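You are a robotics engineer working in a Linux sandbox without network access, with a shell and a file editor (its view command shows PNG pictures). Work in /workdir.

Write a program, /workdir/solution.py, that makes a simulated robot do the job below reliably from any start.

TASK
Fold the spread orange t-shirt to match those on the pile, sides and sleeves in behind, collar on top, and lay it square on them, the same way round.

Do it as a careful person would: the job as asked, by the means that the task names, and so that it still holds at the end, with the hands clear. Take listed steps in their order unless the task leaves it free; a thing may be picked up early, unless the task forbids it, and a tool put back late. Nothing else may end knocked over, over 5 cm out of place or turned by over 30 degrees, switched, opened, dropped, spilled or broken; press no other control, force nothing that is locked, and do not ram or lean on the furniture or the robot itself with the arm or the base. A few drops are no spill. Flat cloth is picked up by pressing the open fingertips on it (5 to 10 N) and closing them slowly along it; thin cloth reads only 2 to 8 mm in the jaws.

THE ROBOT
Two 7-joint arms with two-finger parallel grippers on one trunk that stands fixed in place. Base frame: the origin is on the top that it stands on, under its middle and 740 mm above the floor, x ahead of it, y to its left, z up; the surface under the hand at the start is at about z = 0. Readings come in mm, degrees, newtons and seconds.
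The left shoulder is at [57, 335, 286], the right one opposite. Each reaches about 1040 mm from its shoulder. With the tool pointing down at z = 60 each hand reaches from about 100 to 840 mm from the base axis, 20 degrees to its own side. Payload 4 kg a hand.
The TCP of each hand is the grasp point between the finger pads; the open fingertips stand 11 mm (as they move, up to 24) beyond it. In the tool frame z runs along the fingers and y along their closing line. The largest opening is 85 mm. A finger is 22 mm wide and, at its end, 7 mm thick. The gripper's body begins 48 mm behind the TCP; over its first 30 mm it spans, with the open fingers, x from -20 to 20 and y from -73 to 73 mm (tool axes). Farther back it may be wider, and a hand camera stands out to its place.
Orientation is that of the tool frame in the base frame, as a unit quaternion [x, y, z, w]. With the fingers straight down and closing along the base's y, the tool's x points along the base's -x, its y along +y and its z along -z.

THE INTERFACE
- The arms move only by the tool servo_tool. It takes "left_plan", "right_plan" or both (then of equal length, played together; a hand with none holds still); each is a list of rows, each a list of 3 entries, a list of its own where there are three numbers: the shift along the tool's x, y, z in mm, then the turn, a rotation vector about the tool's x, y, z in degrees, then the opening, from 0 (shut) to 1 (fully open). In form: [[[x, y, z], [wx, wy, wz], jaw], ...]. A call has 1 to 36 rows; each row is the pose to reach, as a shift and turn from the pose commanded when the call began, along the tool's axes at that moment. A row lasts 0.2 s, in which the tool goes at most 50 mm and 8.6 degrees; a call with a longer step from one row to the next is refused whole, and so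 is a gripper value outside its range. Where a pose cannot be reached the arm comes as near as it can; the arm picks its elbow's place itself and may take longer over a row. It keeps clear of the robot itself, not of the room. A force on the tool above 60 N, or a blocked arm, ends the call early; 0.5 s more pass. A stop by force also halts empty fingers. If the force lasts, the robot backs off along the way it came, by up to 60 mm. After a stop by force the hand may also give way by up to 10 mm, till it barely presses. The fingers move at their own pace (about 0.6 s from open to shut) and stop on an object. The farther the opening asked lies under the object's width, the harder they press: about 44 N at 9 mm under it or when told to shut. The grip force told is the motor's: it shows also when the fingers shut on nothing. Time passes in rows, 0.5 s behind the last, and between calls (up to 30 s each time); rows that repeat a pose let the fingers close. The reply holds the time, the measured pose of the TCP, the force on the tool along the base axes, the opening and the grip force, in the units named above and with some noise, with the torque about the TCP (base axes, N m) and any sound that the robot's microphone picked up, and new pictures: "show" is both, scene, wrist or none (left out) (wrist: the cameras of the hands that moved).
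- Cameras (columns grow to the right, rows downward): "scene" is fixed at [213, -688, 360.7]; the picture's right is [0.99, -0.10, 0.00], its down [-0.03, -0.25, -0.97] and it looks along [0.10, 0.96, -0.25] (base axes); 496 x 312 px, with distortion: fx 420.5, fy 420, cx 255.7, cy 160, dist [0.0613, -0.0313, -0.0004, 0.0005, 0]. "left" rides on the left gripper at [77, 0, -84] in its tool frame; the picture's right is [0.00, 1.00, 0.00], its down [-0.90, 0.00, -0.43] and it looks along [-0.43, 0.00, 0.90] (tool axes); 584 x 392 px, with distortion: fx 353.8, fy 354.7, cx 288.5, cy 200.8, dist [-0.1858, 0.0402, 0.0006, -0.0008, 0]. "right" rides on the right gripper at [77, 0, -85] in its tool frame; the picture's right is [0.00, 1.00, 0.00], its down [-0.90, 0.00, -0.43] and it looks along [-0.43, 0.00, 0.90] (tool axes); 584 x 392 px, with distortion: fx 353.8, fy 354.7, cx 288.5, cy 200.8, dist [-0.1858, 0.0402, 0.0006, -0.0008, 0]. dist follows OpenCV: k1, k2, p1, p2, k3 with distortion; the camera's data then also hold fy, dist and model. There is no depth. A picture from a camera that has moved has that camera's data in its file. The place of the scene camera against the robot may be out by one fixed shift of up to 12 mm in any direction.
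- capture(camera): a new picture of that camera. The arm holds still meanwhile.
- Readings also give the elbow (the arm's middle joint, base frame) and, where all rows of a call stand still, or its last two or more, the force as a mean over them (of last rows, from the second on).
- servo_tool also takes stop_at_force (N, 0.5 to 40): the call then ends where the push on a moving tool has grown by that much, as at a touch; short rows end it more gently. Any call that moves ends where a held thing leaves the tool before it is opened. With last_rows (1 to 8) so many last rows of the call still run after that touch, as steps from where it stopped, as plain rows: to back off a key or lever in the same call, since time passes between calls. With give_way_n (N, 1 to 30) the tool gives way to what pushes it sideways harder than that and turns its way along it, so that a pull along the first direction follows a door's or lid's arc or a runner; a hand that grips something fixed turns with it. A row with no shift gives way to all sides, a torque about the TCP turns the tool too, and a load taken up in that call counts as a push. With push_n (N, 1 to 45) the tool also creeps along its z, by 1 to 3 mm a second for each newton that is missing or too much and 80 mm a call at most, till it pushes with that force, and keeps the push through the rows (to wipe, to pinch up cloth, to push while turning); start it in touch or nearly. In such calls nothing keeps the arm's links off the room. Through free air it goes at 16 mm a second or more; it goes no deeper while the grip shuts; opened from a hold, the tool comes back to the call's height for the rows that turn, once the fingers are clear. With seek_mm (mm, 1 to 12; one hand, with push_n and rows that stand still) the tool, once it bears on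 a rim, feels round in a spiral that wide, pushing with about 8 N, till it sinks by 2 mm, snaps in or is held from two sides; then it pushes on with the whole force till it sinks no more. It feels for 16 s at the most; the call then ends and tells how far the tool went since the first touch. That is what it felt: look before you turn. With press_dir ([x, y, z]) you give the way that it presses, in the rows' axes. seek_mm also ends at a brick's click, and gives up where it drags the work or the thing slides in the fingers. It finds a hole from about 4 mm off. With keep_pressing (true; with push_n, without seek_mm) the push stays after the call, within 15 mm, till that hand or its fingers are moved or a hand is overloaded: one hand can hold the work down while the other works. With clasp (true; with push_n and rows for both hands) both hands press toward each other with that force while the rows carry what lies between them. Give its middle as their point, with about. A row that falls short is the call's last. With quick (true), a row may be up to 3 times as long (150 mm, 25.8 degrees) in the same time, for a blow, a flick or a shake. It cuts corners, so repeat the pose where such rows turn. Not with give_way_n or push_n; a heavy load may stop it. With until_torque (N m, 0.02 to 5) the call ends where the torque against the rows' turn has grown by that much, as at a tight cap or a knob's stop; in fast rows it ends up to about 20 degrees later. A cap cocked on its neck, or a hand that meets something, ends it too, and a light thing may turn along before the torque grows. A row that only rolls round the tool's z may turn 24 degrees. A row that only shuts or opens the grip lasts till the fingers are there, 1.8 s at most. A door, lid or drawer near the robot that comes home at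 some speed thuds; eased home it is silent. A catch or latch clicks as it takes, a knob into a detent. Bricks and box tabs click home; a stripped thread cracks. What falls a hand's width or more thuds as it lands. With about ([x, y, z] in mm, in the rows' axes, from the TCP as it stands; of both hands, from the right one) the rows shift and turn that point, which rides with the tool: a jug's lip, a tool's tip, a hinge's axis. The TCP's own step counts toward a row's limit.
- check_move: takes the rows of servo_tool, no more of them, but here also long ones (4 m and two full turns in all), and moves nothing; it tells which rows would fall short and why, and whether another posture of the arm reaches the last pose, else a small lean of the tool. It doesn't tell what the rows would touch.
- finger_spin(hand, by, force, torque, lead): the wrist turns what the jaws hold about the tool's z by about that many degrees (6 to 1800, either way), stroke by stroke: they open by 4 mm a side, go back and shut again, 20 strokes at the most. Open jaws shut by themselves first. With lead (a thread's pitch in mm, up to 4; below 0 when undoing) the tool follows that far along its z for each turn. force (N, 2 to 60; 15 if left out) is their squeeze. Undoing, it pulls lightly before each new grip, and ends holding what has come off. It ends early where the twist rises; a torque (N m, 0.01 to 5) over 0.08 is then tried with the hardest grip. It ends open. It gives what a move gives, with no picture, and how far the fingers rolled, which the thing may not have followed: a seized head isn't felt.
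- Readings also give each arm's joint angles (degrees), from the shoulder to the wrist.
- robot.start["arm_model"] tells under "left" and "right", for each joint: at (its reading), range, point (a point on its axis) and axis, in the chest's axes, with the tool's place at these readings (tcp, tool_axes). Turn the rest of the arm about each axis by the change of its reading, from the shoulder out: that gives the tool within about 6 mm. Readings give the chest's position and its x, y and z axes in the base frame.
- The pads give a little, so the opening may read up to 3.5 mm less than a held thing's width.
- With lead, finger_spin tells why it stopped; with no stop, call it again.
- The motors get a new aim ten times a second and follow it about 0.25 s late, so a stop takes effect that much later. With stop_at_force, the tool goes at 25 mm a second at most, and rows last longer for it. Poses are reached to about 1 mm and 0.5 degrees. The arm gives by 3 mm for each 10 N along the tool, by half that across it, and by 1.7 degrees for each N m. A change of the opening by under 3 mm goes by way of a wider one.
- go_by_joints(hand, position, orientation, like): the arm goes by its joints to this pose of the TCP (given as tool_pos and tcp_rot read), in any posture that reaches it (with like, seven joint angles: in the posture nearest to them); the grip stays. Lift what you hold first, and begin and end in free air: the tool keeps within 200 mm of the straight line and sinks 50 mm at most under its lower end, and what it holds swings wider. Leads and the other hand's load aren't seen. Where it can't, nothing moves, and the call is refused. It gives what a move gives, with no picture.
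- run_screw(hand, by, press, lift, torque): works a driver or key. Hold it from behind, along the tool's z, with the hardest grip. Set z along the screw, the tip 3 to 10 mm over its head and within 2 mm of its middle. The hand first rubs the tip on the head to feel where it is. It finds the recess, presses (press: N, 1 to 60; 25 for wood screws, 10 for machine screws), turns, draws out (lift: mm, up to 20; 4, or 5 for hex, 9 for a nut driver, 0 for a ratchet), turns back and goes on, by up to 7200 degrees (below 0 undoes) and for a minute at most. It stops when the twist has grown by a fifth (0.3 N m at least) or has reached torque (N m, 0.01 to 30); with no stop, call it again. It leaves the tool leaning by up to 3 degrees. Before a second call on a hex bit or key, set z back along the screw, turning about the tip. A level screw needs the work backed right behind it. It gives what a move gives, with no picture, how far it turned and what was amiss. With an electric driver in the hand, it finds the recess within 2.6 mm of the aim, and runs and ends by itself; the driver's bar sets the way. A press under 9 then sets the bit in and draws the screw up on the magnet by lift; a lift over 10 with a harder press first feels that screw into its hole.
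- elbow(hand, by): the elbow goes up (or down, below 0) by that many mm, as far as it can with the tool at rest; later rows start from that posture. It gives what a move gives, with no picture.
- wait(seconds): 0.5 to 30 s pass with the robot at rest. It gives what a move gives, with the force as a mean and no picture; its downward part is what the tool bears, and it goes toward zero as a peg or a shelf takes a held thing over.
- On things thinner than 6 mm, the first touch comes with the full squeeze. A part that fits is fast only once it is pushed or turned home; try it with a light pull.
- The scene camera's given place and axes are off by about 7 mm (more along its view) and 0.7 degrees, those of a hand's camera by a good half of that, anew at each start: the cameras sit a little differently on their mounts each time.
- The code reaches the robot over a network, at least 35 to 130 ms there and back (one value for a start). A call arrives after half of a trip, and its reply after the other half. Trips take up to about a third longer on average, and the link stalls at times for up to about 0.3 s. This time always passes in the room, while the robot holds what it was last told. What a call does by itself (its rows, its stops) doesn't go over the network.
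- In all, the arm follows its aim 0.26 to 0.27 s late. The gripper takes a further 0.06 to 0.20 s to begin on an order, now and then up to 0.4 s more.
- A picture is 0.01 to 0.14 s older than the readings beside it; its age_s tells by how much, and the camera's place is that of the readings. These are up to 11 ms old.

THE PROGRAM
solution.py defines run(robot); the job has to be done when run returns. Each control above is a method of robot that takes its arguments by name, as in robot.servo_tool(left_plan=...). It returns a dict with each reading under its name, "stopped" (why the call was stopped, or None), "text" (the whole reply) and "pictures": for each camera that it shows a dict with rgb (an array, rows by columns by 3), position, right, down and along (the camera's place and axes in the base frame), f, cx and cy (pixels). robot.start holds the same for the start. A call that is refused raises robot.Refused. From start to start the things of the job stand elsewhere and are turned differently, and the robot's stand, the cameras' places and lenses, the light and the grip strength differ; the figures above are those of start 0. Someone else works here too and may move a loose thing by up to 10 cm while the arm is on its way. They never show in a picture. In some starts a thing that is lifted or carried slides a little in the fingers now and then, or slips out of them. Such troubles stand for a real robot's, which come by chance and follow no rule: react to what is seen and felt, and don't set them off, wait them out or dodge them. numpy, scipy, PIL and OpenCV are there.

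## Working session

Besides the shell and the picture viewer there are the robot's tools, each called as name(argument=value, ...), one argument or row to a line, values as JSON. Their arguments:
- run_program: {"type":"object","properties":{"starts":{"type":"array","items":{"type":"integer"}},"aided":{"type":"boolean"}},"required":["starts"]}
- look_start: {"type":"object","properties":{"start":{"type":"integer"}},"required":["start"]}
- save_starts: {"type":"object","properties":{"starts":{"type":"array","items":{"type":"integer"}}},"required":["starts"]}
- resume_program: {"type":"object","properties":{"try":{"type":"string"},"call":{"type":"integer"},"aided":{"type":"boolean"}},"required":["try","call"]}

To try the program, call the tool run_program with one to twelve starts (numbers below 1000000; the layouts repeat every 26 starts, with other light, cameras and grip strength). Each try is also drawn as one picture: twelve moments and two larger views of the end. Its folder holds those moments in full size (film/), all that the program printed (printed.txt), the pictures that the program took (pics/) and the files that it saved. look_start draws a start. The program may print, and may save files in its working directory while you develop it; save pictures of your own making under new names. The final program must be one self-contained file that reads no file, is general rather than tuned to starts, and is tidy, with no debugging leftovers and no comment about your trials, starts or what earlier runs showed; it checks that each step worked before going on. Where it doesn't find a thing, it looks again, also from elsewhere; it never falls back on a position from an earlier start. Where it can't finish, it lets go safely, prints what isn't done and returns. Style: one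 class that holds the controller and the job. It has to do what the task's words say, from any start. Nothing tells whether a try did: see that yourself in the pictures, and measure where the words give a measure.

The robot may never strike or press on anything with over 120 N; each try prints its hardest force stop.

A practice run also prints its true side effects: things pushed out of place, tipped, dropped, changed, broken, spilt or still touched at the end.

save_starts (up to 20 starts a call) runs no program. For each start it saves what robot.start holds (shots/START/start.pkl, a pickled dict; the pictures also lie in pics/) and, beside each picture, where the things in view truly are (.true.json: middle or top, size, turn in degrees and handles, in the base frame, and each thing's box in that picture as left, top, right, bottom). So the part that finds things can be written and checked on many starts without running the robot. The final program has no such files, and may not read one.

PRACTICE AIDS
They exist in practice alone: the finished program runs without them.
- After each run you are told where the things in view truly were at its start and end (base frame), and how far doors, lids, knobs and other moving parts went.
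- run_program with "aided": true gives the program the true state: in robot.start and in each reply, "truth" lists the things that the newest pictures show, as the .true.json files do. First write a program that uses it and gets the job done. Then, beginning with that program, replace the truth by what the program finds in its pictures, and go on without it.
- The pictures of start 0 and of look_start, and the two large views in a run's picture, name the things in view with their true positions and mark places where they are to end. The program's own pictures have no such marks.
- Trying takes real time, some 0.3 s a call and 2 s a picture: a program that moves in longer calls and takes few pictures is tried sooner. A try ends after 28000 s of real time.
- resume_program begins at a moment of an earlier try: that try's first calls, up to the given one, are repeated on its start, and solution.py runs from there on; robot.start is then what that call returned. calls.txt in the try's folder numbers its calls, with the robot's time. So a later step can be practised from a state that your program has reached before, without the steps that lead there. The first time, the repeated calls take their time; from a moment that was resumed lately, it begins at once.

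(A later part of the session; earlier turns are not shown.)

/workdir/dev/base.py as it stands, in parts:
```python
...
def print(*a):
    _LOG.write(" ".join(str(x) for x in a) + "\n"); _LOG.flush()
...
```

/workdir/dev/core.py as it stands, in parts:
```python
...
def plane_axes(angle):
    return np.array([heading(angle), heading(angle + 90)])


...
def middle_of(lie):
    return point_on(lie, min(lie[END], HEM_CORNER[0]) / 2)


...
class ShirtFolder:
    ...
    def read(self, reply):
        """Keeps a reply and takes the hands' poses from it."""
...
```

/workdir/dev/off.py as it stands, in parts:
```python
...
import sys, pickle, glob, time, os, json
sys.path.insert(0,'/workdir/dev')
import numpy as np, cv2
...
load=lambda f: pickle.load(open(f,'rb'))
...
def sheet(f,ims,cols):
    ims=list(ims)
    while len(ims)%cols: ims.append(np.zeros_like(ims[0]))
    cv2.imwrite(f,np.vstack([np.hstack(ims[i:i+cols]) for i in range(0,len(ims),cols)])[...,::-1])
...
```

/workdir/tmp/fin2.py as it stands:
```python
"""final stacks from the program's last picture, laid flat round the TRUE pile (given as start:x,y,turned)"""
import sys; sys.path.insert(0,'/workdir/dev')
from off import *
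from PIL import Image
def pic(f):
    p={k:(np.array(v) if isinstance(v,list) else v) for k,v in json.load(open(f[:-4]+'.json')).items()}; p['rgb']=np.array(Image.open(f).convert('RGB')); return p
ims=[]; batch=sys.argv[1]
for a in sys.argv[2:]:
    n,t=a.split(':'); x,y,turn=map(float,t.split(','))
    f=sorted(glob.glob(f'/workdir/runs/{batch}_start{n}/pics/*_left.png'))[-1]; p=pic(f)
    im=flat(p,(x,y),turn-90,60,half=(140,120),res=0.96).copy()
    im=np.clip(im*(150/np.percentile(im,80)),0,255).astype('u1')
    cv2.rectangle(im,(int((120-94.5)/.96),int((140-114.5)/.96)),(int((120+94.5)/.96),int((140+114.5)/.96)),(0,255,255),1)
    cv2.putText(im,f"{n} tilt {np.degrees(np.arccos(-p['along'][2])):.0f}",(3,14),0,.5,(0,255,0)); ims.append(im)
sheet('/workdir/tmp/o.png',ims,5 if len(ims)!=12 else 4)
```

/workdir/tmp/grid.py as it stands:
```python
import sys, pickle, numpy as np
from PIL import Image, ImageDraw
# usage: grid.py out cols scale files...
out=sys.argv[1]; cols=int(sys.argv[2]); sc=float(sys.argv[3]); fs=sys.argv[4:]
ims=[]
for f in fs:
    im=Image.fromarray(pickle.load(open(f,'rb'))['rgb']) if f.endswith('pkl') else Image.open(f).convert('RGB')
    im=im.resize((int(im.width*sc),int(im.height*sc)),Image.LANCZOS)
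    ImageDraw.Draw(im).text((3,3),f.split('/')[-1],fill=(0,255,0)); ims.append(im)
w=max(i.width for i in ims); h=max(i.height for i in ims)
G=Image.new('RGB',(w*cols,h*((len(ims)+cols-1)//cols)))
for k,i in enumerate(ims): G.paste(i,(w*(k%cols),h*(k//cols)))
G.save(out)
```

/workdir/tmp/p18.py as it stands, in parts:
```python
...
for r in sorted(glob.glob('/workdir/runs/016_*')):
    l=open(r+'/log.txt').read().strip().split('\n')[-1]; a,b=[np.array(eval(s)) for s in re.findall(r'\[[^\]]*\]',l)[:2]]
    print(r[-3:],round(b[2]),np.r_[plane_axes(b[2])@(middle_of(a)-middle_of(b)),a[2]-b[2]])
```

run_program(
  starts=[44,70,96,122,148,39,43,69,45,71,50,76],
  aided=false,
)

```text
start 44: the program ran to its end; ended at 200 s after 96 calls; force stops 0; side effects: none; picture: runs/018_start44/film.png
truly, at the start (base frame, mm): orange t-shirt middle [331.0, 12.0, 2.0]; marker pack middle [470.0, -425.0, 10.0], turned -180.0 degrees; mini eraser middle [320.0, -425.0, 10.0], turned 176.0 degrees; folded orange t-shirt middle [306.0, 353.0, 31.0], turned 104.0 degrees; folded orange t-shirt middle [304.0, 355.0, 10.0], turned 102.0 degrees; brown mailer right inner wall middle [445.0, -521.0, 2.0], turned to 0.0 degrees (shut 90.0, open 0.0); brown mailer right wall top middle [445.0, -555.0, 2.0], turned to 0.0 degrees (shut 90.0, open 0.0); magnet pack middle [215.0, -425.0, 9.0], turned -177.0 degrees; brown mailer right outer wall middle [445.0, -590.0, 2.0], turned to 0.0 degrees (shut 90.0, open 0.0)
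truly, at the end (base frame, mm): orange t-shirt middle [310.0, 353.0, 57.0]; marker pack middle [470.0, -425.0, 10.0], turned -180.0 degrees; mini eraser middle [320.0, -425.0, 10.0], turned 176.0 degrees; folded orange t-shirt middle [306.0, 353.0, 31.0], turned 104.0 degrees; folded orange t-shirt middle [304.0, 355.0, 10.0], turned 102.0 degrees; brown mailer right inner wall middle [445.0, -521.0, 2.0], turned to 0.0 degrees (shut 90.0, open 0.0); brown mailer right wall top middle [445.0, -555.0, 2.0], turned to 0.0 degrees (shut 90.0, open 0.0); magnet pack middle [215.0, -425.0, 9.0], turned -177.0 degrees; brown mailer right outer wall middle [445.0, -590.0, 2.0], turned to 0.0 degrees (shut 90.0, open 0.0); brown mailer right back ear middle [354.0, -597.0, 2.0], turned to 0.0 degrees (shut 90.0, open 0.0); brown mailer right front ear middle [537.0, -597.0, 2.0], turned to -0.0 degrees (shut 90.0, open 0.0)
truly, parts that move: brown mailer right inner wall turns from 90 (shut) to 0 (open) degrees: 0 at the start, 0 to 0 on the way, 0 at the end; brown mailer right wall top turns from 90 (shut) to 0 (open) degrees: 0 at the start, 0 to 0 on the way, 0 at the end; brown mailer right outer wall turns from 90 (shut) to 0 (open) degrees: 0 at the start, 0 to 0 on the way, 0 at the end; brown mailer right back ear turns from 90 (shut) to 0 (open) degrees: 0 at the start, 0 to 0 on the way, 0 at the end; brown mailer right lid wing turns from 90 (shut) to 0 (open) degrees: 0 at the start, 0 to 0 on the way, 0 at the end; brown mailer right front ear turns from 90 (shut) to 0 (open) degrees: -0 at the start, -0 to -0 on the way, -0 at the end

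start 70: the program ran to its end; ended at 211 s after 96 calls; force stops 0; side effects: none; picture: runs/018_start70/film.png
truly, at the start (base frame, mm): orange t-shirt middle [331.0, 12.0, 2.0]; marker pack middle [470.0, -425.0, 10.0], turned -180.0 degrees; folded orange t-shirt middle [306.0, 353.0, 31.0], turned 104.0 degrees; mini eraser middle [320.0, -425.0, 10.0], turned 176.0 degrees; folded orange t-shirt middle [304.0, 355.0, 10.0], turned 102.0 degrees; brown mailer right inner wall middle [445.0, -521.0, 2.0], turned to 0.0 degrees (shut 90.0, open 0.0); brown mailer right wall top middle [445.0, -555.0, 2.0], turned to 0.0 degrees (shut 90.0, open 0.0); magnet pack middle [215.0, -425.0, 9.0], turned -177.0 degrees; brown mailer right outer wall middle [445.0, -590.0, 2.0], turned to 0.0 degrees (shut 90.0, open 0.0); brown mailer right front ear middle [537.0, -597.0, 2.0], turned to -0.0 degrees (shut 90.0, open 0.0); brown mailer right back ear middle [354.0, -597.0, 2.0], turned to 0.0 degrees (shut 90.0, open 0.0)
truly, at the end (base frame, mm): orange t-shirt middle [310.0, 354.0, 56.0]; marker pack middle [470.0, -425.0, 10.0], turned -180.0 degrees; mini eraser middle [320.0, -425.0, 10.0], turned 176.0 degrees; folded orange t-shirt middle [306.0, 353.0, 31.0], turned 104.0 degrees; folded orange t-shirt middle [304.0, 355.0, 10.0], turned 102.0 degrees; brown mailer right inner wall middle [445.0, -521.0, 2.0], turned to 0.0 degrees (shut 90.0, open 0.0); brown mailer right wall top middle [445.0, -555.0, 2.0], turned to 0.0 degrees (shut 90.0, open 0.0); magnet pack middle [215.0, -425.0, 9.0], turned -177.0 degrees; brown mailer right outer wall middle [445.0, -590.0, 2.0], turned to 0.0 degrees (shut 90.0, open 0.0);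 brown mailer right back ear middle [354.0, -597.0, 2.0], turned to 0.0 degrees (shut 90.0, open 0.0); brown mailer right front ear middle [537.0, -597.0, 2.0], turned to -0.0 degrees (shut 90.0, open 0.0)
truly, parts that move: brown mailer right inner wall turns from 90 (shut) to 0 (open) degrees: 0 at the start, 0 to 0 on the way, 0 at the end; brown mailer right wall top turns from 90 (shut) to 0 (open) degrees: 0 at the start, 0 to 0 on the way, 0 at the end; brown mailer right outer wall turns from 90 (shut) to 0 (open) degrees: 0 at the start, 0 to 0 on the way, 0 at the end; brown mailer right front ear turns from 90 (shut) to 0 (open) degrees: -0 at the start, -0 to -0 on the way, -0 at the end; brown mailer right back ear turns from 90 (shut) to 0 (open) degrees: 0 at the start, 0 to 0 on the way, 0 at the end; brown mailer right lid wing turns from 90 (shut) to 0 (open) degrees: 0 at the start, 0 to 0 on the way, 0 at the end

start 96: the program ran to its end; ended at 208 s after 96 calls; force stops 0; side effects: none; picture: runs/018_start96/film.png
truly, at the start (base frame, mm): orange t-shirt middle [331.0, 12.0, 2.0]; marker pack middle [470.0, -425.0, 10.0], turned -180.0 degrees; folded orange t-shirt middle [306.0, 353.0, 31.0], turned 104.0 degrees; mini eraser middle [320.0, -425.0, 10.0], turned 176.0 degrees; brown mailer right inner wall middle [445.0, -521.0, 2.0], turned to 0.0 degrees (shut 90.0, open 0.0); folded orange t-shirt middle [304.0, 355.0, 10.0], turned 102.0 degrees; brown mailer right wall top middle [445.0, -555.0, 2.0], turned to 0.0 degrees (shut 90.0, open 0.0); brown mailer right front ear middle [537.0, -598.0, 2.0], turned to -0.0 degrees (shut 90.0, open 0.0); brown mailer right outer wall middle [445.0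, -590.0, 2.0], turned to 0.0 degrees (shut 90.0, open 0.0); magnet pack middle [215.0, -425.0, 9.0], turned -177.0 degrees; brown mailer right back ear middle [353.0, -598.0, 2.0], turned to 0.0 degrees (shut 90.0, open 0.0)
truly, at the end (base frame, mm): orange t-shirt middle [308.0, 352.0, 56.0]; marker pack middle [470.0, -425.0, 10.0], turned -180.0 degrees; mini eraser middle [320.0, -425.0, 10.0], turned 176.0 degrees; folded orange t-shirt middle [306.0, 353.0, 31.0], turned 104.0 degrees; folded orange t-shirt middle [304.0, 355.0, 10.0], turned 102.0 degrees; brown mailer right inner wall middle [445.0, -521.0, 2.0], turned to 0.0 degrees (shut 90.0, open 0.0); brown mailer right wall top middle [445.0, -555.0, 2.0], turned to 0.0 degrees (shut 90.0, open 0.0); magnet pack middle [215.0, -425.0, 9.0], turned -177.0 degrees; brown mailer right outer wall middle [445.0, -590.0, 2.0], turned to 0.0 degrees (shut 90.0, open 0.0); brown mailer right back ear middle [353.0, -598.0, 2.0], turned to 0.0 degrees (shut 90.0, open 0.0); brown mailer right front ear middle [537.0, -598.0, 2.0], turned to -0.0 degrees (shut 90.0, open 0.0)
truly, parts that move: brown mailer right inner wall turns from 90 (shut) to 0 (open) degrees: 0 at the start, 0 to 0 on the way, 0 at the end; brown mailer right wall top turns from 90 (shut) to 0 (open) degrees: 0 at the start, 0 to 0 on the way, 0 at the end; brown mailer right front ear turns from 90 (shut) to 0 (open) degrees: -0 at the start, -0 to -0 on the way, -0 at the end; brown mailer right outer wall turns from 90 (shut) to 0 (open) degrees: 0 at the start, 0 to 0 on the way, 0 at the end; brown mailer right back ear turns from 90 (shut) to 0 (open) degrees: 0 at the start, 0 to 0 on the way, 0 at the end; brown mailer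 right lid wing turns from 90 (shut) to 0 (open) degrees: 0 at the start, 0 to 0 on the way, 0 at the end

start 122: the program ran to its end; ended at 204 s after 96 calls; force stops 0; side effects: none; picture: runs/018_start122/film.png
truly, at the start (base frame, mm): orange t-shirt middle [331.0, 12.0, 2.0]; folded orange t-shirt middle [306.0, 353.0, 31.0], turned 104.0 degrees; marker pack middle [470.0, -425.0, 10.0], turned -180.0 degrees; folded orange t-shirt middle [304.0, 355.0, 10.0], turned 102.0 degrees; mini eraser middle [320.0, -425.0, 10.0], turned 176.0 degrees; magnet pack middle [215.0, -425.0, 9.0], turned -177.0 degrees
truly, at the end (base frame, mm): orange t-shirt middle [319.0, 353.0, 57.0]; marker pack middle [470.0, -425.0, 10.0], turned -180.0 degrees; mini eraser middle [320.0, -425.0, 10.0], turned 176.0 degrees; folded orange t-shirt middle [306.0, 353.0, 31.0], turned 104.0 degrees; folded orange t-shirt middle [304.0, 355.0, 10.0], turned 102.0 degrees; brown mailer right inner wall middle [445.0, -521.0, 2.0], turned to 0.0 degrees (shut 90.0, open 0.0); brown mailer right wall top middle [445.0, -555.0, 2.0], turned to 0.0 degrees (shut 90.0, open 0.0); magnet pack middle [215.0, -425.0, 9.0], turned -177.0 degrees; brown mailer right outer wall middle [445.0, -590.0, 2.0], turned to 0.0 degrees (shut 90.0, open 0.0); brown mailer right back ear middle [354.0, -597.0, 2.0], turned to 0.0 degrees (shut 90.0, open 0.0); brown mailer right front ear middle [537.0, -597.0, 2.0], turned to -0.0 degrees (shut 90.0, open 0.0)
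truly, parts that move: brown mailer right inner wall turns from 90 (shut) to 0 (open) degrees: 0 at the start, 0 to 0 on the way, 0 at the end; brown mailer right wall top turns from 90 (shut) to 0 (open) degrees: 0 at the start, 0 to 0 on the way, 0 at the end; brown mailer right back ear turns from 90 (shut) to 0 (open) degrees: 0 at the start, 0 to 0 on the way, 0 at the end; brown mailer right lid wing turns from 90 (shut) to 0 (open) degrees: 0 at the start, 0 to 0 on the way, 0 at the end; brown mailer right outer wall turns from 90 (shut) to 0 (open) degrees: 0 at the start, 0 to 0 on the way, 0 at the end; brown mailer right front ear turns from 90 (shut) to 0 (open) degrees: -0 at the start, -0 to -0 on the way, -0 at the end

start 148: the program ran to its end; ended at 206 s after 96 calls; force stops 0; side effects: none; picture: runs/018_start148/film.png
truly, at the start (base frame, mm): orange t-shirt middle [331.0, 12.0, 2.0]; folded orange t-shirt middle [306.0, 353.0, 31.0], turned 104.0 degrees; marker pack middle [470.0, -425.0, 10.0], turned -180.0 degrees; folded orange t-shirt middle [304.0, 355.0, 10.0], turned 102.0 degrees; mini eraser middle [320.0, -425.0, 10.0], turned 176.0 degrees; magnet pack middle [215.0, -425.0, 9.0], turned -177.0 degrees
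truly, at the end (base frame, mm): orange t-shirt middle [315.0, 354.0, 55.0]; marker pack middle [470.0, -425.0, 10.0], turned -180.0 degrees; mini eraser middle [320.0, -425.0, 10.0], turned 176.0 degrees; folded orange t-shirt middle [306.0, 353.0, 31.0], turned 104.0 degrees; folded orange t-shirt middle [304.0, 355.0, 10.0], turned 102.0 degrees; brown mailer right inner wall middle [445.0, -521.0, 2.0], turned to 0.0 degrees (shut 90.0, open 0.0); brown mailer right wall top middle [445.0, -555.0, 2.0], turned to 0.0 degrees (shut 90.0, open 0.0); magnet pack middle [215.0, -425.0, 9.0], turned -177.0 degrees; brown mailer right outer wall middle [445.0, -590.0, 2.0], turned to 0.0 degrees (shut 90.0, open 0.0); brown mailer right back ear middle [354.0, -597.0, 2.0], turned to 0.0 degrees (shut 90.0, open 0.0); brown mailer right front ear middle [537.0, -597.0, 2.0], turned to -0.0 degrees (shut 90.0, open 0.0)
truly, parts that move: brown mailer right inner wall turns from 90 (shut) to 0 (open) degrees: 0 at the start, 0 to 0 on the way, 0 at the end; brown mailer right wall top turns from 90 (shut) to 0 (open) degrees: 0 at the start, 0 to 0 on the way, 0 at the end; brown mailer right back ear turns from 90 (shut) to 0 (open) degrees: 0 at the start, 0 to 0 on the way, 0 at the end; brown mailer right lid wing turns from 90 (shut) to 0 (open) degrees: 0 at the start, 0 to 0 on the way, 0 at the end; brown mailer right outer wall turns from 90 (shut) to 0 (open) degrees: 0 at the start, 0 to 0 on the way, 0 at the end; brown mailer right front ear turns from 90 (shut) to 0 (open) degrees: -0 at the start, -0 to -0 on the way, -0 at the end

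start 39: the program ran to its end; ended at 212 s after 96 calls; force stops 0; side effects: none; picture: runs/018_start39/film.png
truly, at the start (base frame, mm): orange t-shirt middle [317.0, 0.0, 2.0]; marker pack middle [470.0, -425.0, 10.0], turned -180.0 degrees; mini eraser middle [320.0, -425.0, 10.0], turned 176.0 degrees; brown mailer right inner wall middle [445.0, -521.0, 2.0], turned to 0.0 degrees (shut 90.0, open 0.0); folded orange t-shirt middle [317.0, 335.0, 31.0], turned 118.0 degrees; brown mailer right wall top middle [445.0, -555.0, 2.0], turned to 0.0 degrees (shut 90.0, open 0.0); magnet pack middle [215.0, -425.0, 9.0], turned -177.0 degrees; folded orange t-shirt middle [315.0, 346.0, 10.0], turned 116.0 degrees; brown mailer right outer wall middle [445.0, -590.0, 2.0], turned to 0.0 degrees (shut 90.0, open 0.0); brown mailer right front ear middle [537.0, -597.0, 2.0], turned to -0.0 degrees (shut 90.0, open 0.0); brown mailer right back ear middle [354.0, -597.0, 2.0], turned to 0.0 degrees (shut 90.0, open 0.0)
truly, at the end (base frame, mm): orange t-shirt middle [328.0, 337.0, 56.0]; marker pack middle [470.0, -425.0, 10.0], turned -180.0 degrees; mini eraser middle [320.0, -425.0, 10.0], turned 176.0 degrees; folded orange t-shirt middle [317.0, 335.0, 31.0], turned 118.0 degrees; folded orange t-shirt middle [315.0, 346.0, 10.0], turned 116.0 degrees; brown mailer right inner wall middle [445.0, -521.0, 2.0], turned to 0.0 degrees (shut 90.0, open 0.0); brown mailer right wall top middle [445.0, -555.0, 2.0], turned to 0.0 degrees (shut 90.0, open 0.0); magnet pack middle [215.0, -425.0, 9.0], turned -177.0 degrees; brown mailer right outer wall middle [445.0, -590.0, 2.0], turned to 0.0 degrees (shut 90.0, open 0.0);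 brown mailer right back ear middle [354.0, -597.0, 2.0], turned to 0.0 degrees (shut 90.0, open 0.0); brown mailer right front ear middle [537.0, -597.0, 2.0], turned to -0.0 degrees (shut 90.0, open 0.0)
truly, parts that move: brown mailer right inner wall turns from 90 (shut) to 0 (open) degrees: 0 at the start, 0 to 0 on the way, 0 at the end; brown mailer right wall top turns from 90 (shut) to 0 (open) degrees: 0 at the start, 0 to 0 on the way, 0 at the end; brown mailer right outer wall turns from 90 (shut) to 0 (open) degrees: 0 at the start, 0 to 0 on the way, 0 at the end; brown mailer right front ear turns from 90 (shut) to 0 (open) degrees: -0 at the start, -0 to -0 on the way, -0 at the end; brown mailer right back ear turns from 90 (shut) to 0 (open) degrees: 0 at the start, 0 to 0 on the way, 0 at the end; brown mailer right lid wing turns from 90 (shut) to 0 (open) degrees: 0 at the start, 0 to 0 on the way, 0 at the end

start 43: the program ran to its end; ended at 198 s after 95 calls; force stops 0; side effects: none; picture: runs/018_start43/film.png
truly, at the start (base frame, mm): orange t-shirt middle [251.0, 31.0, 2.0]; folded orange t-shirt middle [363.0, 381.0, 31.0], turned 75.0 degrees; folded orange t-shirt middle [368.0, 390.0, 10.0], turned 72.0 degrees; marker pack middle [420.0, -375.0, 10.0], turned -180.0 degrees; mini eraser middle [270.0, -375.0, 10.0], turned 176.0 degrees; brown mailer right inner wall middle [395.0, -471.0, 2.0], turned to 0.0 degrees (shut 90.0, open 0.0)
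truly, at the end (base frame, mm): orange t-shirt middle [373.0, 380.0, 55.0]; marker pack middle [420.0, -375.0, 10.0], turned -180.0 degrees; folded orange t-shirt middle [363.0, 381.0, 31.0], turned 75.0 degrees; brown mailer right inner wall middle [395.0, -471.0, 2.0], turned to 0.0 degrees (shut 90.0, open 0.0); mini eraser middle [270.0, -375.0, 10.0], turned 176.0 degrees; brown mailer right wall top middle [395.0, -505.0, 2.0], turned to 0.0 degrees (shut 90.0, open 0.0); folded orange t-shirt middle [368.0, 390.0, 10.0], turned 72.0 degrees; brown mailer right outer wall middle [395.0, -540.0, 2.0], turned to 0.0 degrees (shut 90.0, open 0.0); brown mailer right front ear middle [487.0, -548.0, 2.0], turned to -0.0 degrees (shut 90.0, open 0.0); brown mailer right back ear middle [303.0, -548.0, 2.0], turned to 0.0 degrees (shut 90.0, open 0.0); magnet pack middle [165.0, -375.0, 9.0], turned -177.0 degrees
truly, parts that move: brown mailer right inner wall turns from 90 (shut) to 0 (open) degrees: 0 at the start, 0 to 0 on the way, 0 at the end; brown mailer right wall top turns from 90 (shut) to 0 (open) degrees: 0 at the start, 0 to 0 on the way, 0 at the end; brown mailer right lid wing turns from 90 (shut) to 0 (open) degrees: 0 at the start, 0 to 0 on the way, 0 at the end; brown mailer right back ear turns from 90 (shut) to 0 (open) degrees: 0 at the start, 0 to 0 on the way, 0 at the end; brown mailer right outer wall turns from 90 (shut) to 0 (open) degrees: 0 at the start, 0 to 0 on the way, 0 at the end; brown mailer right front ear turns from 90 (shut) to 0 (open) degrees: -0 at the start, -0 to -0 on the way, -0 at the end

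start 69: the program ran to its end; ended at 214 s after 95 calls; force stops 0; side effects: none; picture: runs/018_start69/film.png
truly, at the start (base frame, mm): orange t-shirt middle [251.0, 31.0, 2.0]; folded orange t-shirt middle [363.0, 381.0, 31.0], turned 75.0 degrees; folded orange t-shirt middle [368.0, 390.0, 10.0], turned 72.0 degrees; marker pack middle [420.0, -375.0, 10.0], turned -180.0 degrees; mini eraser middle [270.0, -375.0, 10.0], turned 176.0 degrees; brown mailer right inner wall middle [395.0, -471.0, 2.0], turned to 0.0 degrees (shut 90.0, open 0.0)
truly, at the end (base frame, mm): orange t-shirt middle [362.0, 382.0, 56.0]; marker pack middle [420.0, -375.0, 10.0], turned -180.0 degrees; folded orange t-shirt middle [363.0, 381.0, 31.0], turned 75.0 degrees; brown mailer right inner wall middle [395.0, -471.0, 2.0], turned to 0.0 degrees (shut 90.0, open 0.0); mini eraser middle [270.0, -375.0, 10.0], turned 176.0 degrees; brown mailer right wall top middle [395.0, -505.0, 2.0], turned to 0.0 degrees (shut 90.0, open 0.0); folded orange t-shirt middle [368.0, 390.0, 10.0], turned 72.0 degrees; brown mailer right outer wall middle [395.0, -540.0, 2.0], turned to 0.0 degrees (shut 90.0, open 0.0); brown mailer right front ear middle [487.0, -548.0, 2.0], turned to -0.0 degrees (shut 90.0, open 0.0); brown mailer right back ear middle [303.0, -548.0, 2.0], turned to 0.0 degrees (shut 90.0, open 0.0); magnet pack middle [165.0, -375.0, 9.0], turned -177.0 degrees
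truly, parts that move: brown mailer right inner wall turns from 90 (shut) to 0 (open) degrees: 0 at the start, 0 to 0 on the way, 0 at the end; brown mailer right wall top turns from 90 (shut) to 0 (open) degrees: 0 at the start, 0 to 0 on the way, 0 at the end; brown mailer right lid wing turns from 90 (shut) to 0 (open) degrees: 0 at the start, 0 to 0 on the way, 0 at the end; brown mailer right back ear turns from 90 (shut) to 0 (open) degrees: 0 at the start, 0 to 0 on the way, 0 at the end; brown mailer right outer wall turns from 90 (shut) to 0 (open) degrees: 0 at the start, 0 to 0 on the way, 0 at the end; brown mailer right front ear turns from 90 (shut) to 0 (open) degrees: -0 at the start, -0 to -0 on the way, -0 at the end

start 45: the program ran to its end; ended at 188 s after 94 calls; force stops 0; side effects: none; picture: runs/018_start45/film.png
truly, at the start (base frame, mm): orange t-shirt middle [299.0, 25.0, 2.0]; folded orange t-shirt middle [362.0, 387.0, 31.0], turned 88.0 degrees; folded orange t-shirt middle [364.0, 398.0, 10.0], turned 86.0 degrees; marker pack middle [470.0, -375.0, 10.0], turned -180.0 degrees; mini eraser middle [320.0, -375.0, 10.0], turned 176.0 degrees
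truly, at the end (base frame, mm): orange t-shirt middle [381.0, 384.0, 56.0]; marker pack middle [470.0, -375.0, 10.0], turned -180.0 degrees; mini eraser middle [320.0, -375.0, 10.0], turned 176.0 degrees; folded orange t-shirt middle [362.0, 387.0, 31.0], turned 88.0 degrees; brown mailer right inner wall middle [445.0, -471.0, 2.0], turned to 0.0 degrees (shut 90.0, open 0.0); brown mailer right wall top middle [445.0, -505.0, 2.0], turned to 0.0 degrees (shut 90.0, open 0.0); folded orange t-shirt middle [364.0, 398.0, 10.0], turned 86.0 degrees; brown mailer right outer wall middle [445.0, -540.0, 2.0], turned to 0.0 degrees (shut 90.0, open 0.0); magnet pack middle [215.0, -375.0, 9.0], turned -177.0 degrees; brown mailer right back ear middle [353.0, -548.0, 2.0], turned to 0.0 degrees (shut 90.0, open 0.0); brown mailer right front ear middle [537.0, -548.0, 2.0], turned to -0.0 degrees (shut 90.0, open 0.0); brown mailer right lid wing middle [260.0, -560.0, 2.0], turned to 0.0 degrees (shut 90.0, open 0.0)
truly, parts that move: brown mailer right inner wall turns from 90 (shut) to 0 (open) degrees: 0 at the start, 0 to 0 on the way, 0 at the end; brown mailer right wall top turns from 90 (shut) to 0 (open) degrees: 0 at the start, 0 to 0 on the way, 0 at the end; brown mailer right back ear turns from 90 (shut) to 0 (open) degrees: 0 at the start, 0 to 0 on the way, 0 at the end; brown mailer right lid wing turns from 90 (shut) to 0 (open) degrees: 0 at the start, 0 to 0 on the way, 0 at the end; brown mailer right outer wall turns from 90 (shut) to 0 (open) degrees: 0 at the start, 0 to 0 on the way, 0 at the end; brown mailer right front ear turns from 90 (shut) to 0 (open) degrees: -0 at the start, -0 to -0 on the way, -0 at the end

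start 71: the program ran to its end; ended at 205 s after 95 calls; force stops 0; side effects: none; picture: runs/018_start71/film.png
truly, at the start (base frame, mm): orange t-shirt middle [299.0, 25.0, 2.0]; folded orange t-shirt middle [362.0, 387.0, 31.0], turned 88.0 degrees; folded orange t-shirt middle [363.0, 398.0, 10.0], turned 86.0 degrees; marker pack middle [470.0, -375.0, 10.0], turned -180.0 degrees; mini eraser middle [320.0, -375.0, 10.0], turned 176.0 degrees; brown mailer right inner wall middle [445.0, -471.0, 2.0], turned to 0.0 degrees (shut 90.0, open 0.0)
truly, at the end (base frame, mm): orange t-shirt middle [370.0, 389.0, 55.0]; marker pack middle [470.0, -375.0, 10.0], turned -180.0 degrees; mini eraser middle [320.0, -375.0, 10.0], turned 176.0 degrees; folded orange t-shirt middle [362.0, 387.0, 31.0], turned 88.0 degrees; brown mailer right inner wall middle [445.0, -471.0, 2.0], turned to 0.0 degrees (shut 90.0, open 0.0); brown mailer right wall top middle [445.0, -505.0, 2.0], turned to 0.0 degrees (shut 90.0, open 0.0); folded orange t-shirt middle [363.0, 398.0, 10.0], turned 86.0 degrees; brown mailer right outer wall middle [445.0, -540.0, 2.0], turned to 0.0 degrees (shut 90.0, open 0.0); magnet pack middle [215.0, -375.0, 9.0], turned -177.0 degrees; brown mailer right back ear middle [354.0, -547.0, 2.0], turned to 0.0 degrees (shut 90.0, open 0.0); brown mailer right front ear middle [537.0, -547.0, 2.0], turned to -0.0 degrees (shut 90.0, open 0.0); brown mailer right lid wing middle [260.0, -559.0, 2.0], turned to 0.0 degrees (shut 90.0, open 0.0)
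truly, parts that move: brown mailer right inner wall turns from 90 (shut) to 0 (open) degrees: 0 at the start, 0 to 0 on the way, 0 at the end; brown mailer right wall top turns from 90 (shut) to 0 (open) degrees: 0 at the start, 0 to 0 on the way, 0 at the end; brown mailer right back ear turns from 90 (shut) to 0 (open) degrees: 0 at the start, 0 to 0 on the way, 0 at the end; brown mailer right lid wing turns from 90 (shut) to 0 (open) degrees: 0 at the start, 0 to 0 on the way, 0 at the end; brown mailer right outer wall turns from 90 (shut) to 0 (open) degrees: 0 at the start, 0 to 0 on the way, 0 at the end; brown mailer right front ear turns from 90 (shut) to 0 (open) degrees: -0 at the start, -0 to -0 on the way, -0 at the end

start 50: the program ran to its end; ended at 206 s after 93 calls; force stops 0; side effects: none; picture: runs/018_start50/film.png
truly, at the start (base frame, mm): orange t-shirt middle [300.0, 58.0, 2.0]; folded orange t-shirt middle [356.0, 476.0, 31.0], turned 90.0 degrees; marker pack middle [470.0, -325.0, 10.0], turned -180.0 degrees; folded orange t-shirt middle [357.0, 485.0, 10.0], turned 87.0 degrees; mini eraser middle [320.0, -325.0, 10.0], turned 176.0 degrees; magnet pack middle [215.0, -325.0, 9.0], turned -177.0 degrees; brown mailer right inner wall middle [445.0, -421.0, 2.0], turned to 0.0 degrees (shut 90.0, open 0.0)
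truly, at the end (base frame, mm): orange t-shirt middle [355.0, 479.0, 56.0]; marker pack middle [470.0, -325.0, 10.0], turned -180.0 degrees; mini eraser middle [320.0, -325.0, 10.0], turned 176.0 degrees; brown mailer right inner wall middle [445.0, -421.0, 2.0], turned to 0.0 degrees (shut 90.0, open 0.0); brown mailer right wall top middle [445.0, -455.0, 2.0], turned to 0.0 degrees (shut 90.0, open 0.0); folded orange t-shirt middle [356.0, 476.0, 31.0], turned 90.0 degrees; brown mailer right outer wall middle [445.0, -490.0, 2.0], turned to 0.0 degrees (shut 90.0, open 0.0); brown mailer right back ear middle [353.0, -498.0, 2.0], turned to 0.0 degrees (shut 90.0, open 0.0); folded orange t-shirt middle [357.0, 485.0, 10.0], turned 87.0 degrees; brown mailer right front ear middle [537.0, -498.0, 2.0], turned to -0.0 degrees (shut 90.0, open 0.0); magnet pack middle [215.0, -325.0, 9.0], turned -177.0 degrees; brown mailer right lid wing middle [260.0, -510.0, 2.0], turned to 0.0 degrees (shut 90.0, open 0.0); brown mailer middle [445.0, -620.0, 2.0], turned 90.0 degrees; brown mailer back wall middle [352.0, -620.0, 2.0], turned to -0.0 degrees (shut 90.0, open 0.0); brown mailer front wall middle [538.0, -620.0, 2.0], turned to 0.0 degrees (shut 90.0, open 0.0)
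truly, parts that move: brown mailer right inner wall turns from 90 (shut) to 0 (open) degrees: 0 at the start, 0 to 0 on the way, 0 at the end; brown mailer right lid wing turns from 90 (shut) to 0 (open) degrees: 0 at the start, 0 to 0 on the way, 0 at the end; brown mailer right back ear turns from 90 (shut) to 0 (open) degrees: 0 at the start, 0 to 0 on the way, 0 at the end; brown mailer right wall top turns from 90 (shut) to 0 (open) degrees: 0 at the start, 0 to 0 on the way, 0 at the end; brown mailer right outer wall turns from 90 (shut) to 0 (open) degrees: 0 at the start, 0 to 0 on the way, 0 at the end; brown mailer right front ear turns from 90 (shut) to 0 (open) degrees: -0 at the start, -0 to -0 on the way, -0 at the end; brown mailer back wall turns from 90 (shut) to 0 (open) degrees: -0 at the start, -0 to -0 on the way, -0 at the end; brown mailer front wall turns from 90 (shut) to 0 (open) degrees: 0 at the start, 0 to 0 on the way, 0 at the end

start 76: the program ran to its end; ended at 202 s after 93 calls; force stops 0; side effects: none; picture: runs/018_start76/film.png
truly, at the start (base frame, mm): orange t-shirt middle [300.0, 58.0, 2.0]; marker pack middle [470.0, -325.0, 10.0], turned -180.0 degrees; folded orange t-shirt middle [356.0, 476.0, 31.0], turned 90.0 degrees; folded orange t-shirt middle [357.0, 485.0, 10.0], turned 87.0 degrees; brown mailer right inner wall middle [445.0, -421.0, 2.0], turned to 0.0 degrees (shut 90.0, open 0.0)
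truly, at the end (base frame, mm): orange t-shirt middle [361.0, 478.0, 56.0]; marker pack middle [470.0, -325.0, 10.0], turned -180.0 degrees; mini eraser middle [320.0, -325.0, 10.0], turned 176.0 degrees; brown mailer right inner wall middle [445.0, -421.0, 2.0], turned to 0.0 degrees (shut 90.0, open 0.0); brown mailer right wall top middle [445.0, -455.0, 2.0], turned to 0.0 degrees (shut 90.0, open 0.0); folded orange t-shirt middle [356.0, 476.0, 31.0], turned 90.0 degrees; brown mailer right outer wall middle [445.0, -490.0, 2.0], turned to 0.0 degrees (shut 90.0, open 0.0); brown mailer right back ear middle [353.0, -498.0, 2.0], turned to 0.0 degrees (shut 90.0, open 0.0); folded orange t-shirt middle [357.0, 485.0, 10.0], turned 87.0 degrees; brown mailer right front ear middle [537.0, -498.0, 2.0], turned to -0.0 degrees (shut 90.0, open 0.0); magnet pack middle [215.0, -325.0, 9.0], turned -177.0 degrees; brown mailer right lid wing middle [260.0, -510.0, 2.0], turned to 0.0 degrees (shut 90.0, open 0.0); brown mailer middle [445.0, -620.0, 2.0], turned 90.0 degrees; brown mailer back wall middle [352.0, -620.0, 2.0], turned to -0.0 degrees (shut 90.0, open 0.0); brown mailer front wall middle [538.0, -620.0, 2.0], turned to 0.0 degrees (shut 90.0, open 0.0)
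truly, parts that move: brown mailer right inner wall turns from 90 (shut) to 0 (open) degrees: 0 at the start, 0 to 0 on the way, 0 at the end; brown mailer right lid wing turns from 90 (shut) to 0 (open) degrees: 0 at the start, 0 to 0 on the way, 0 at the end; brown mailer right back ear turns from 90 (shut) to 0 (open) degrees: 0 at the start, 0 to 0 on the way, 0 at the end; brown mailer right wall top turns from 90 (shut) to 0 (open) degrees: 0 at the start, 0 to 0 on the way, 0 at the end; brown mailer right outer wall turns from 90 (shut) to 0 (open) degrees: 0 at the start, 0 to 0 on the way, 0 at the end; brown mailer right front ear turns from 90 (shut) to 0 (open) degrees: -0 at the start, -0 to -0 on the way, -0 at the end; brown mailer back wall turns from 90 (shut) to 0 (open) degrees: -0 at the start, -0 to -0 on the way, -0 at the end; brown mailer front wall turns from 90 (shut) to 0 (open) degrees: 0 at the start, 0 to 0 on the way, 0 at the end
```

```bash
cd /workdir; for r in runs/018_*; do echo "$r: $(cat $r/printed.txt | tr '\n' ' ' | cut -c1-200) | $(grep -v '^   ' $r/log.txt | grep -E 'TUCK|PUT_BACK|DEEPER|False|LIES_SQ' | cut -c1-60 | tr '\n' ';')"; done; python3 tmp/fin2.py 018 44:306,353,104 70:306,353,104 96:306,353,104 122:306,353,104 148:306,353,104 39:317,335,118 43:363,381,75 69:363,381,75 45:362,387,88 71:362,387,88 50:356,476,90 76:356,476,90
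python3 tmp/grid.py tmp/g.png 4 0.55 $(for s in 44 70 96 122; do ls runs/018_start$s/pics/*_left.png | sed -n 5p; done) $(for s in 44 70 96 122; do ls runs/018_start$s/pics/*_left.png | sed -n 7p; done)
```

```text
runs/018_start122:  | DEEPER 28.0;LIES_SQUARE -> True;
runs/018_start148:  | DEEPER 28.0;LIES_SQUARE -> True;
runs/018_start39:  | DEEPER 3.3;LIES_SQUARE -> True;
runs/018_start43:  | LIES_SQUARE -> True;
runs/018_start44:  | DEEPER 19.7;LIES_SQUARE -> True;
runs/018_start45:  | DEEPER 11.5;LIES_SQUARE -> True;
runs/018_start50:  | LIES_SQUARE -> True;
runs/018_start69:  | DEEPER 2.7;LIES_SQUARE -> True;
runs/018_start70:  | DEEPER 28.0;LIES_SQUARE -> True;
runs/018_start71:  | LIES_SQUARE -> True;
runs/018_start76:  | LIES_SQUARE -> True;
runs/018_start96:  | DEEPER 21.9;LIES_SQUARE -> True;
```

View /workdir/tmp/o.png

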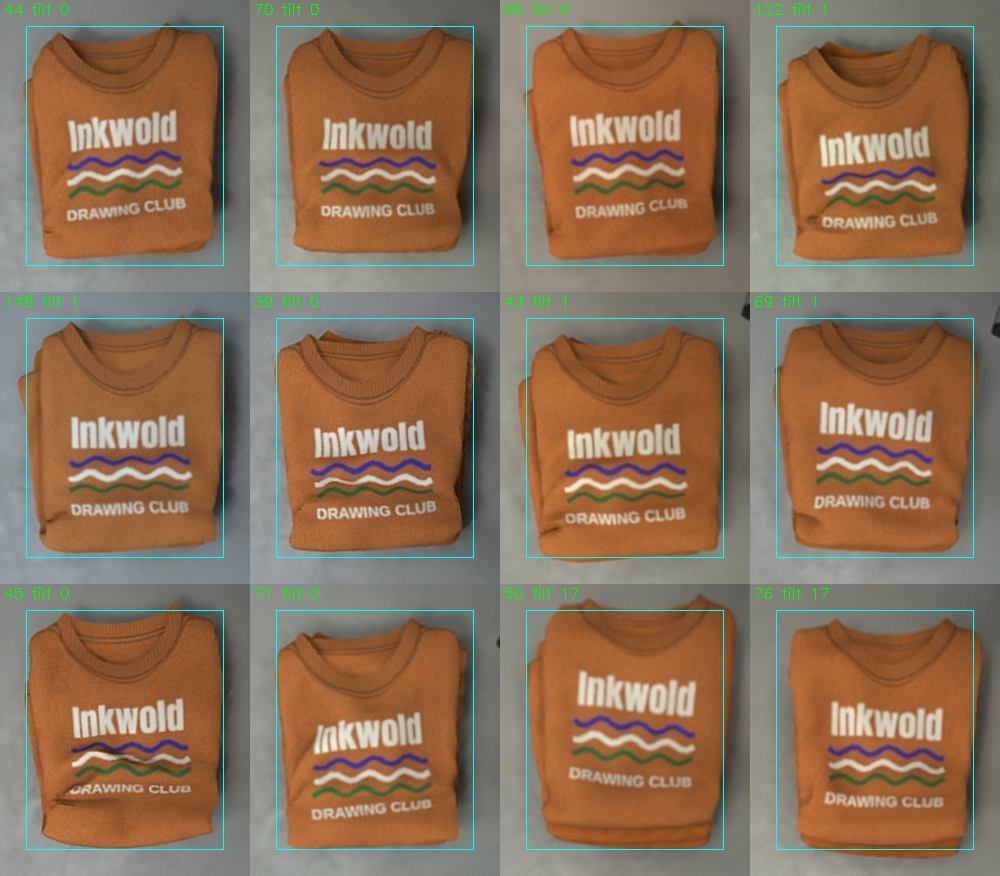

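View /workdir/tmp/g.png

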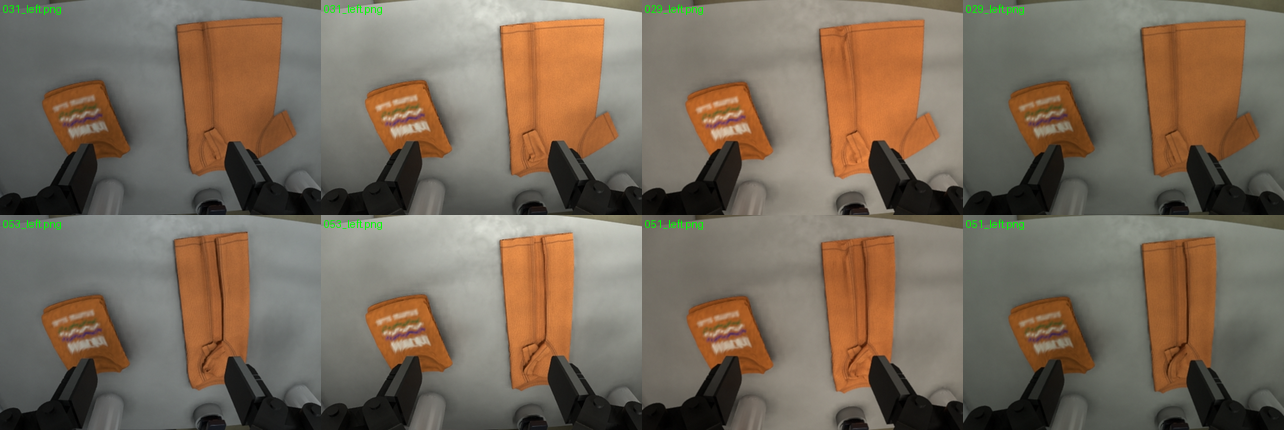

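```bash
cd /workdir; cat > tmp/cor.py <<'EOF'
import sys; sys.path.insert(0,'/workdir/dev')
from off import *
import re
A={365:6.7,366:18.9,367:6.3,368:6,369:9.1,370:16.6,371:8.4,372:3.8,373:4.9,374:8.2,375:7.7,376:7.0}
A={k:v-3 for k,v in A.items()}
A.update({44:3.9,70:4.1,96:1.7,122:12.6,148:9,39:10.6,43:9.9,69:-1.2,45:19.1,71:7.9,50:-1,76:5})
ims=[]
for n,a in sorted(A.items(),key=lambda k:k[1]):
    r=glob.glob(f'/workdir/runs/01[68]_start{n}')[0]; L=open(r+'/log.txt').read().split('\n')
    i=[k for k,l in enumerate(L) if l.startswith('VIEW 12')][0]
    w=[re.search(r' w ([\d.]+)',l).group(1) for l in L[i-2:i]]
    o=[l for l in L if l.startswith('FIND_OUTLINE')][-1]
    l=L[-2]; s,p=[np.array(eval(x)) for x in re.findall(r'\[[^\]]*\]',l)[:2]]
    print(n,'true along',round(a,1),'print',np.r_[plane_axes(p[2])@(middle_of(s)-middle_of(p)),s[2]-p[2]],'w',w,o[16:].split(',',3)[3])
    if n in (50,69,372,96,39,122,370,366,45,148):
        d=load(r+'/v12.pkl'); im=d['pics']['left']['rgb'][40:330,170:410].copy(); im=np.clip(im*1.7,0,255).astype('u1'); cv2.putText(im,f'{n} {a:.0f}',(3,14),0,.5,(0,255,0)); ims.append(im)
sheet('/workdir/tmp/o.png',ims,5)
EOF
python3 tmp/cor.py; grep -n -A12 "^VIEW 12" runs/018_start45/log.txt | cut -c1-140; tail -9 runs/018_start45/calls.txt | tr '\n' ';'
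```

```text
69 true along -1.2 print [-21.2   2.2  -3. ] w ['7.3', '4.1'] 86.,86.,220.5]
50 true along -1 print [-27.1  10.5  -5.5] w ['5.9', '4.2'] 89.9,89.9,225.8]
372 true along 0.8 print [-17.5   9.   -3.5] w ['7.1', '5.4'] 89.,89.,223.4]
96 true along 1.7 print [-18.5  -0.2   3. ] w ['7.0', '4.8'] 84.4,84.4,218.8]
373 true along 1.9 print [-15.3  10.2  -5. ] w ['6.3', '6.0'] 84.8,84.8,218.5]
368 true along 3 print [-9.7  7.9 -2.5] w ['6.4', '5.1'] 84.5,84.5,221.9]
367 true along 3.3 print [-9.8  5.8 -2.5] w ['7.0', '6.5'] 83.4,83.4,221.6]
365 true along 3.7 print [-11.8   5.6  -2. ] w ['7.3', '6.4'] 88.,88.,219.]
44 true along 3.9 print [-15.5   1.5   3.5] w ['6.8', '6.4'] 84.2,84.2,216.8]
376 true along 4.0 print [-7.2 12.8 -4. ] w ['41.8', '41.9'] 86.3,86.3,224.1]
70 true along 4.1 print [-10.9   2.6  -1. ] w ['6.9', '6.4'] 84.3,84.3,219.8]
375 true along 4.7 print [-15.3  14.4  -3. ] w ['6.9', '4.7'] 82.4,82.4,218.6]
76 true along 5 print [-12.4   7.6  -2.5] w ['7.1', '4.8'] 82.,82.,219.5]
374 true along 5.2 print [-2.1  0.3  3. ] w ['42.6', '42.6'] 89.5,89.5,225.6]
371 true along 5.4 print [-11.9  -5.6   2. ] w ['6.5', '5.3'] 87.6,87.6,227.6]
369 true along 6.1 print [-7.5  7.5 -5. ] w ['42.2', '42.4'] 87.5,87.5,222.5]
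71 true along 7.9 print [-4.5  0.3  3.5] w ['6.8', '6.6'] 85.8,85.8,219.]
148 true along 9 print [-7.1  3.9  0. ] w ['7.4', '6.3'] 88.2,88.2,224.2]
43 true along 9.9 print [-5.8  5.   2. ] w ['7.3', '6.3'] 87.6,87.6,221.2]
39 true along 10.6 print [-0.9 -5.5  3.5] w ['6.8', '6.6'] 86.8,86.8,220.3]
122 true along 12.6 print [-2.5  0.4  3.5] w ['7.9', '7.5'] 84.3,84.3,219.]
370 true along 13.6 print [-0.3  4.3  3. ] w ['7.3', '6.3'] 84.4,84.4,221.4]
366 true along 15.9 print [1.9 5.7 0.5] w ['6.7', '7.6'] 84.8,84.8,218.6]
45 true along 19.1 print [-9.5  3.   2. ] w ['7.3', '7.2'] 84.7,84.7,225.]
196:VIEW 12 t=172.6 real=1792 ['left'] 42.0
197-FIND_PRINT -> [258.6,390.3,-1.9,90.,90.,212.]
198-   play t=177.7 rows=21 gap=3   
199-       l [454.8,449.7,77.,268.2,-26.2,0.3] Fz 2.2 w 7.3 gf 12.3 [9,52,38,86,-18,75,-56]
200-       r [446.1,293.7,76.2,-91.7,-24.1,40.3] Fz 0.5 w 6.8 gf 16.0 [19,80,-67,59,28,46,27]
201-   play t=180.1 rows=9 gap=2   
202-       l [466.7,449.5,171.5,268.1,-26.,0.2] Fz -0.3 w 29.0 gf 0.0 [9,46,40,78,-15,88,-58]
203-       r [452.4,276.,166.5,-91.7,-24.1,40.3] Fz 0.7 w 30.1 gf 0.1 [17,73,-70,59,27,52,24]
204-LAY_ON_PILE -> True
205-   play t=188.3 rows=32 gap=2   
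206-       l [383.8,409.9,383.,60.4,0.2,25.3] Fz -0.3 w 85.2 gf 0.0 [-27,17,-1,78,-14,106,145]
207-       r [430.,-338.9,332.,-129.8,-0.1,0.] Fz 0.9 w 84.7 gf 0.1 [-55,24,-78,91,24,84,26]
208-VIEW 13 t=188.3 real=1889 ['left'] 62.0
86 164.0 s servo_tool;87 168.1 s servo_tool;88 172.6 s servo_tool;89 172.6 s capture;90 177.7 s servo_tool;91 180.1 s servo_tool;92 185.6 s servo_tool;93 188.3 s servo_tool;94 188.4 s capture;
```

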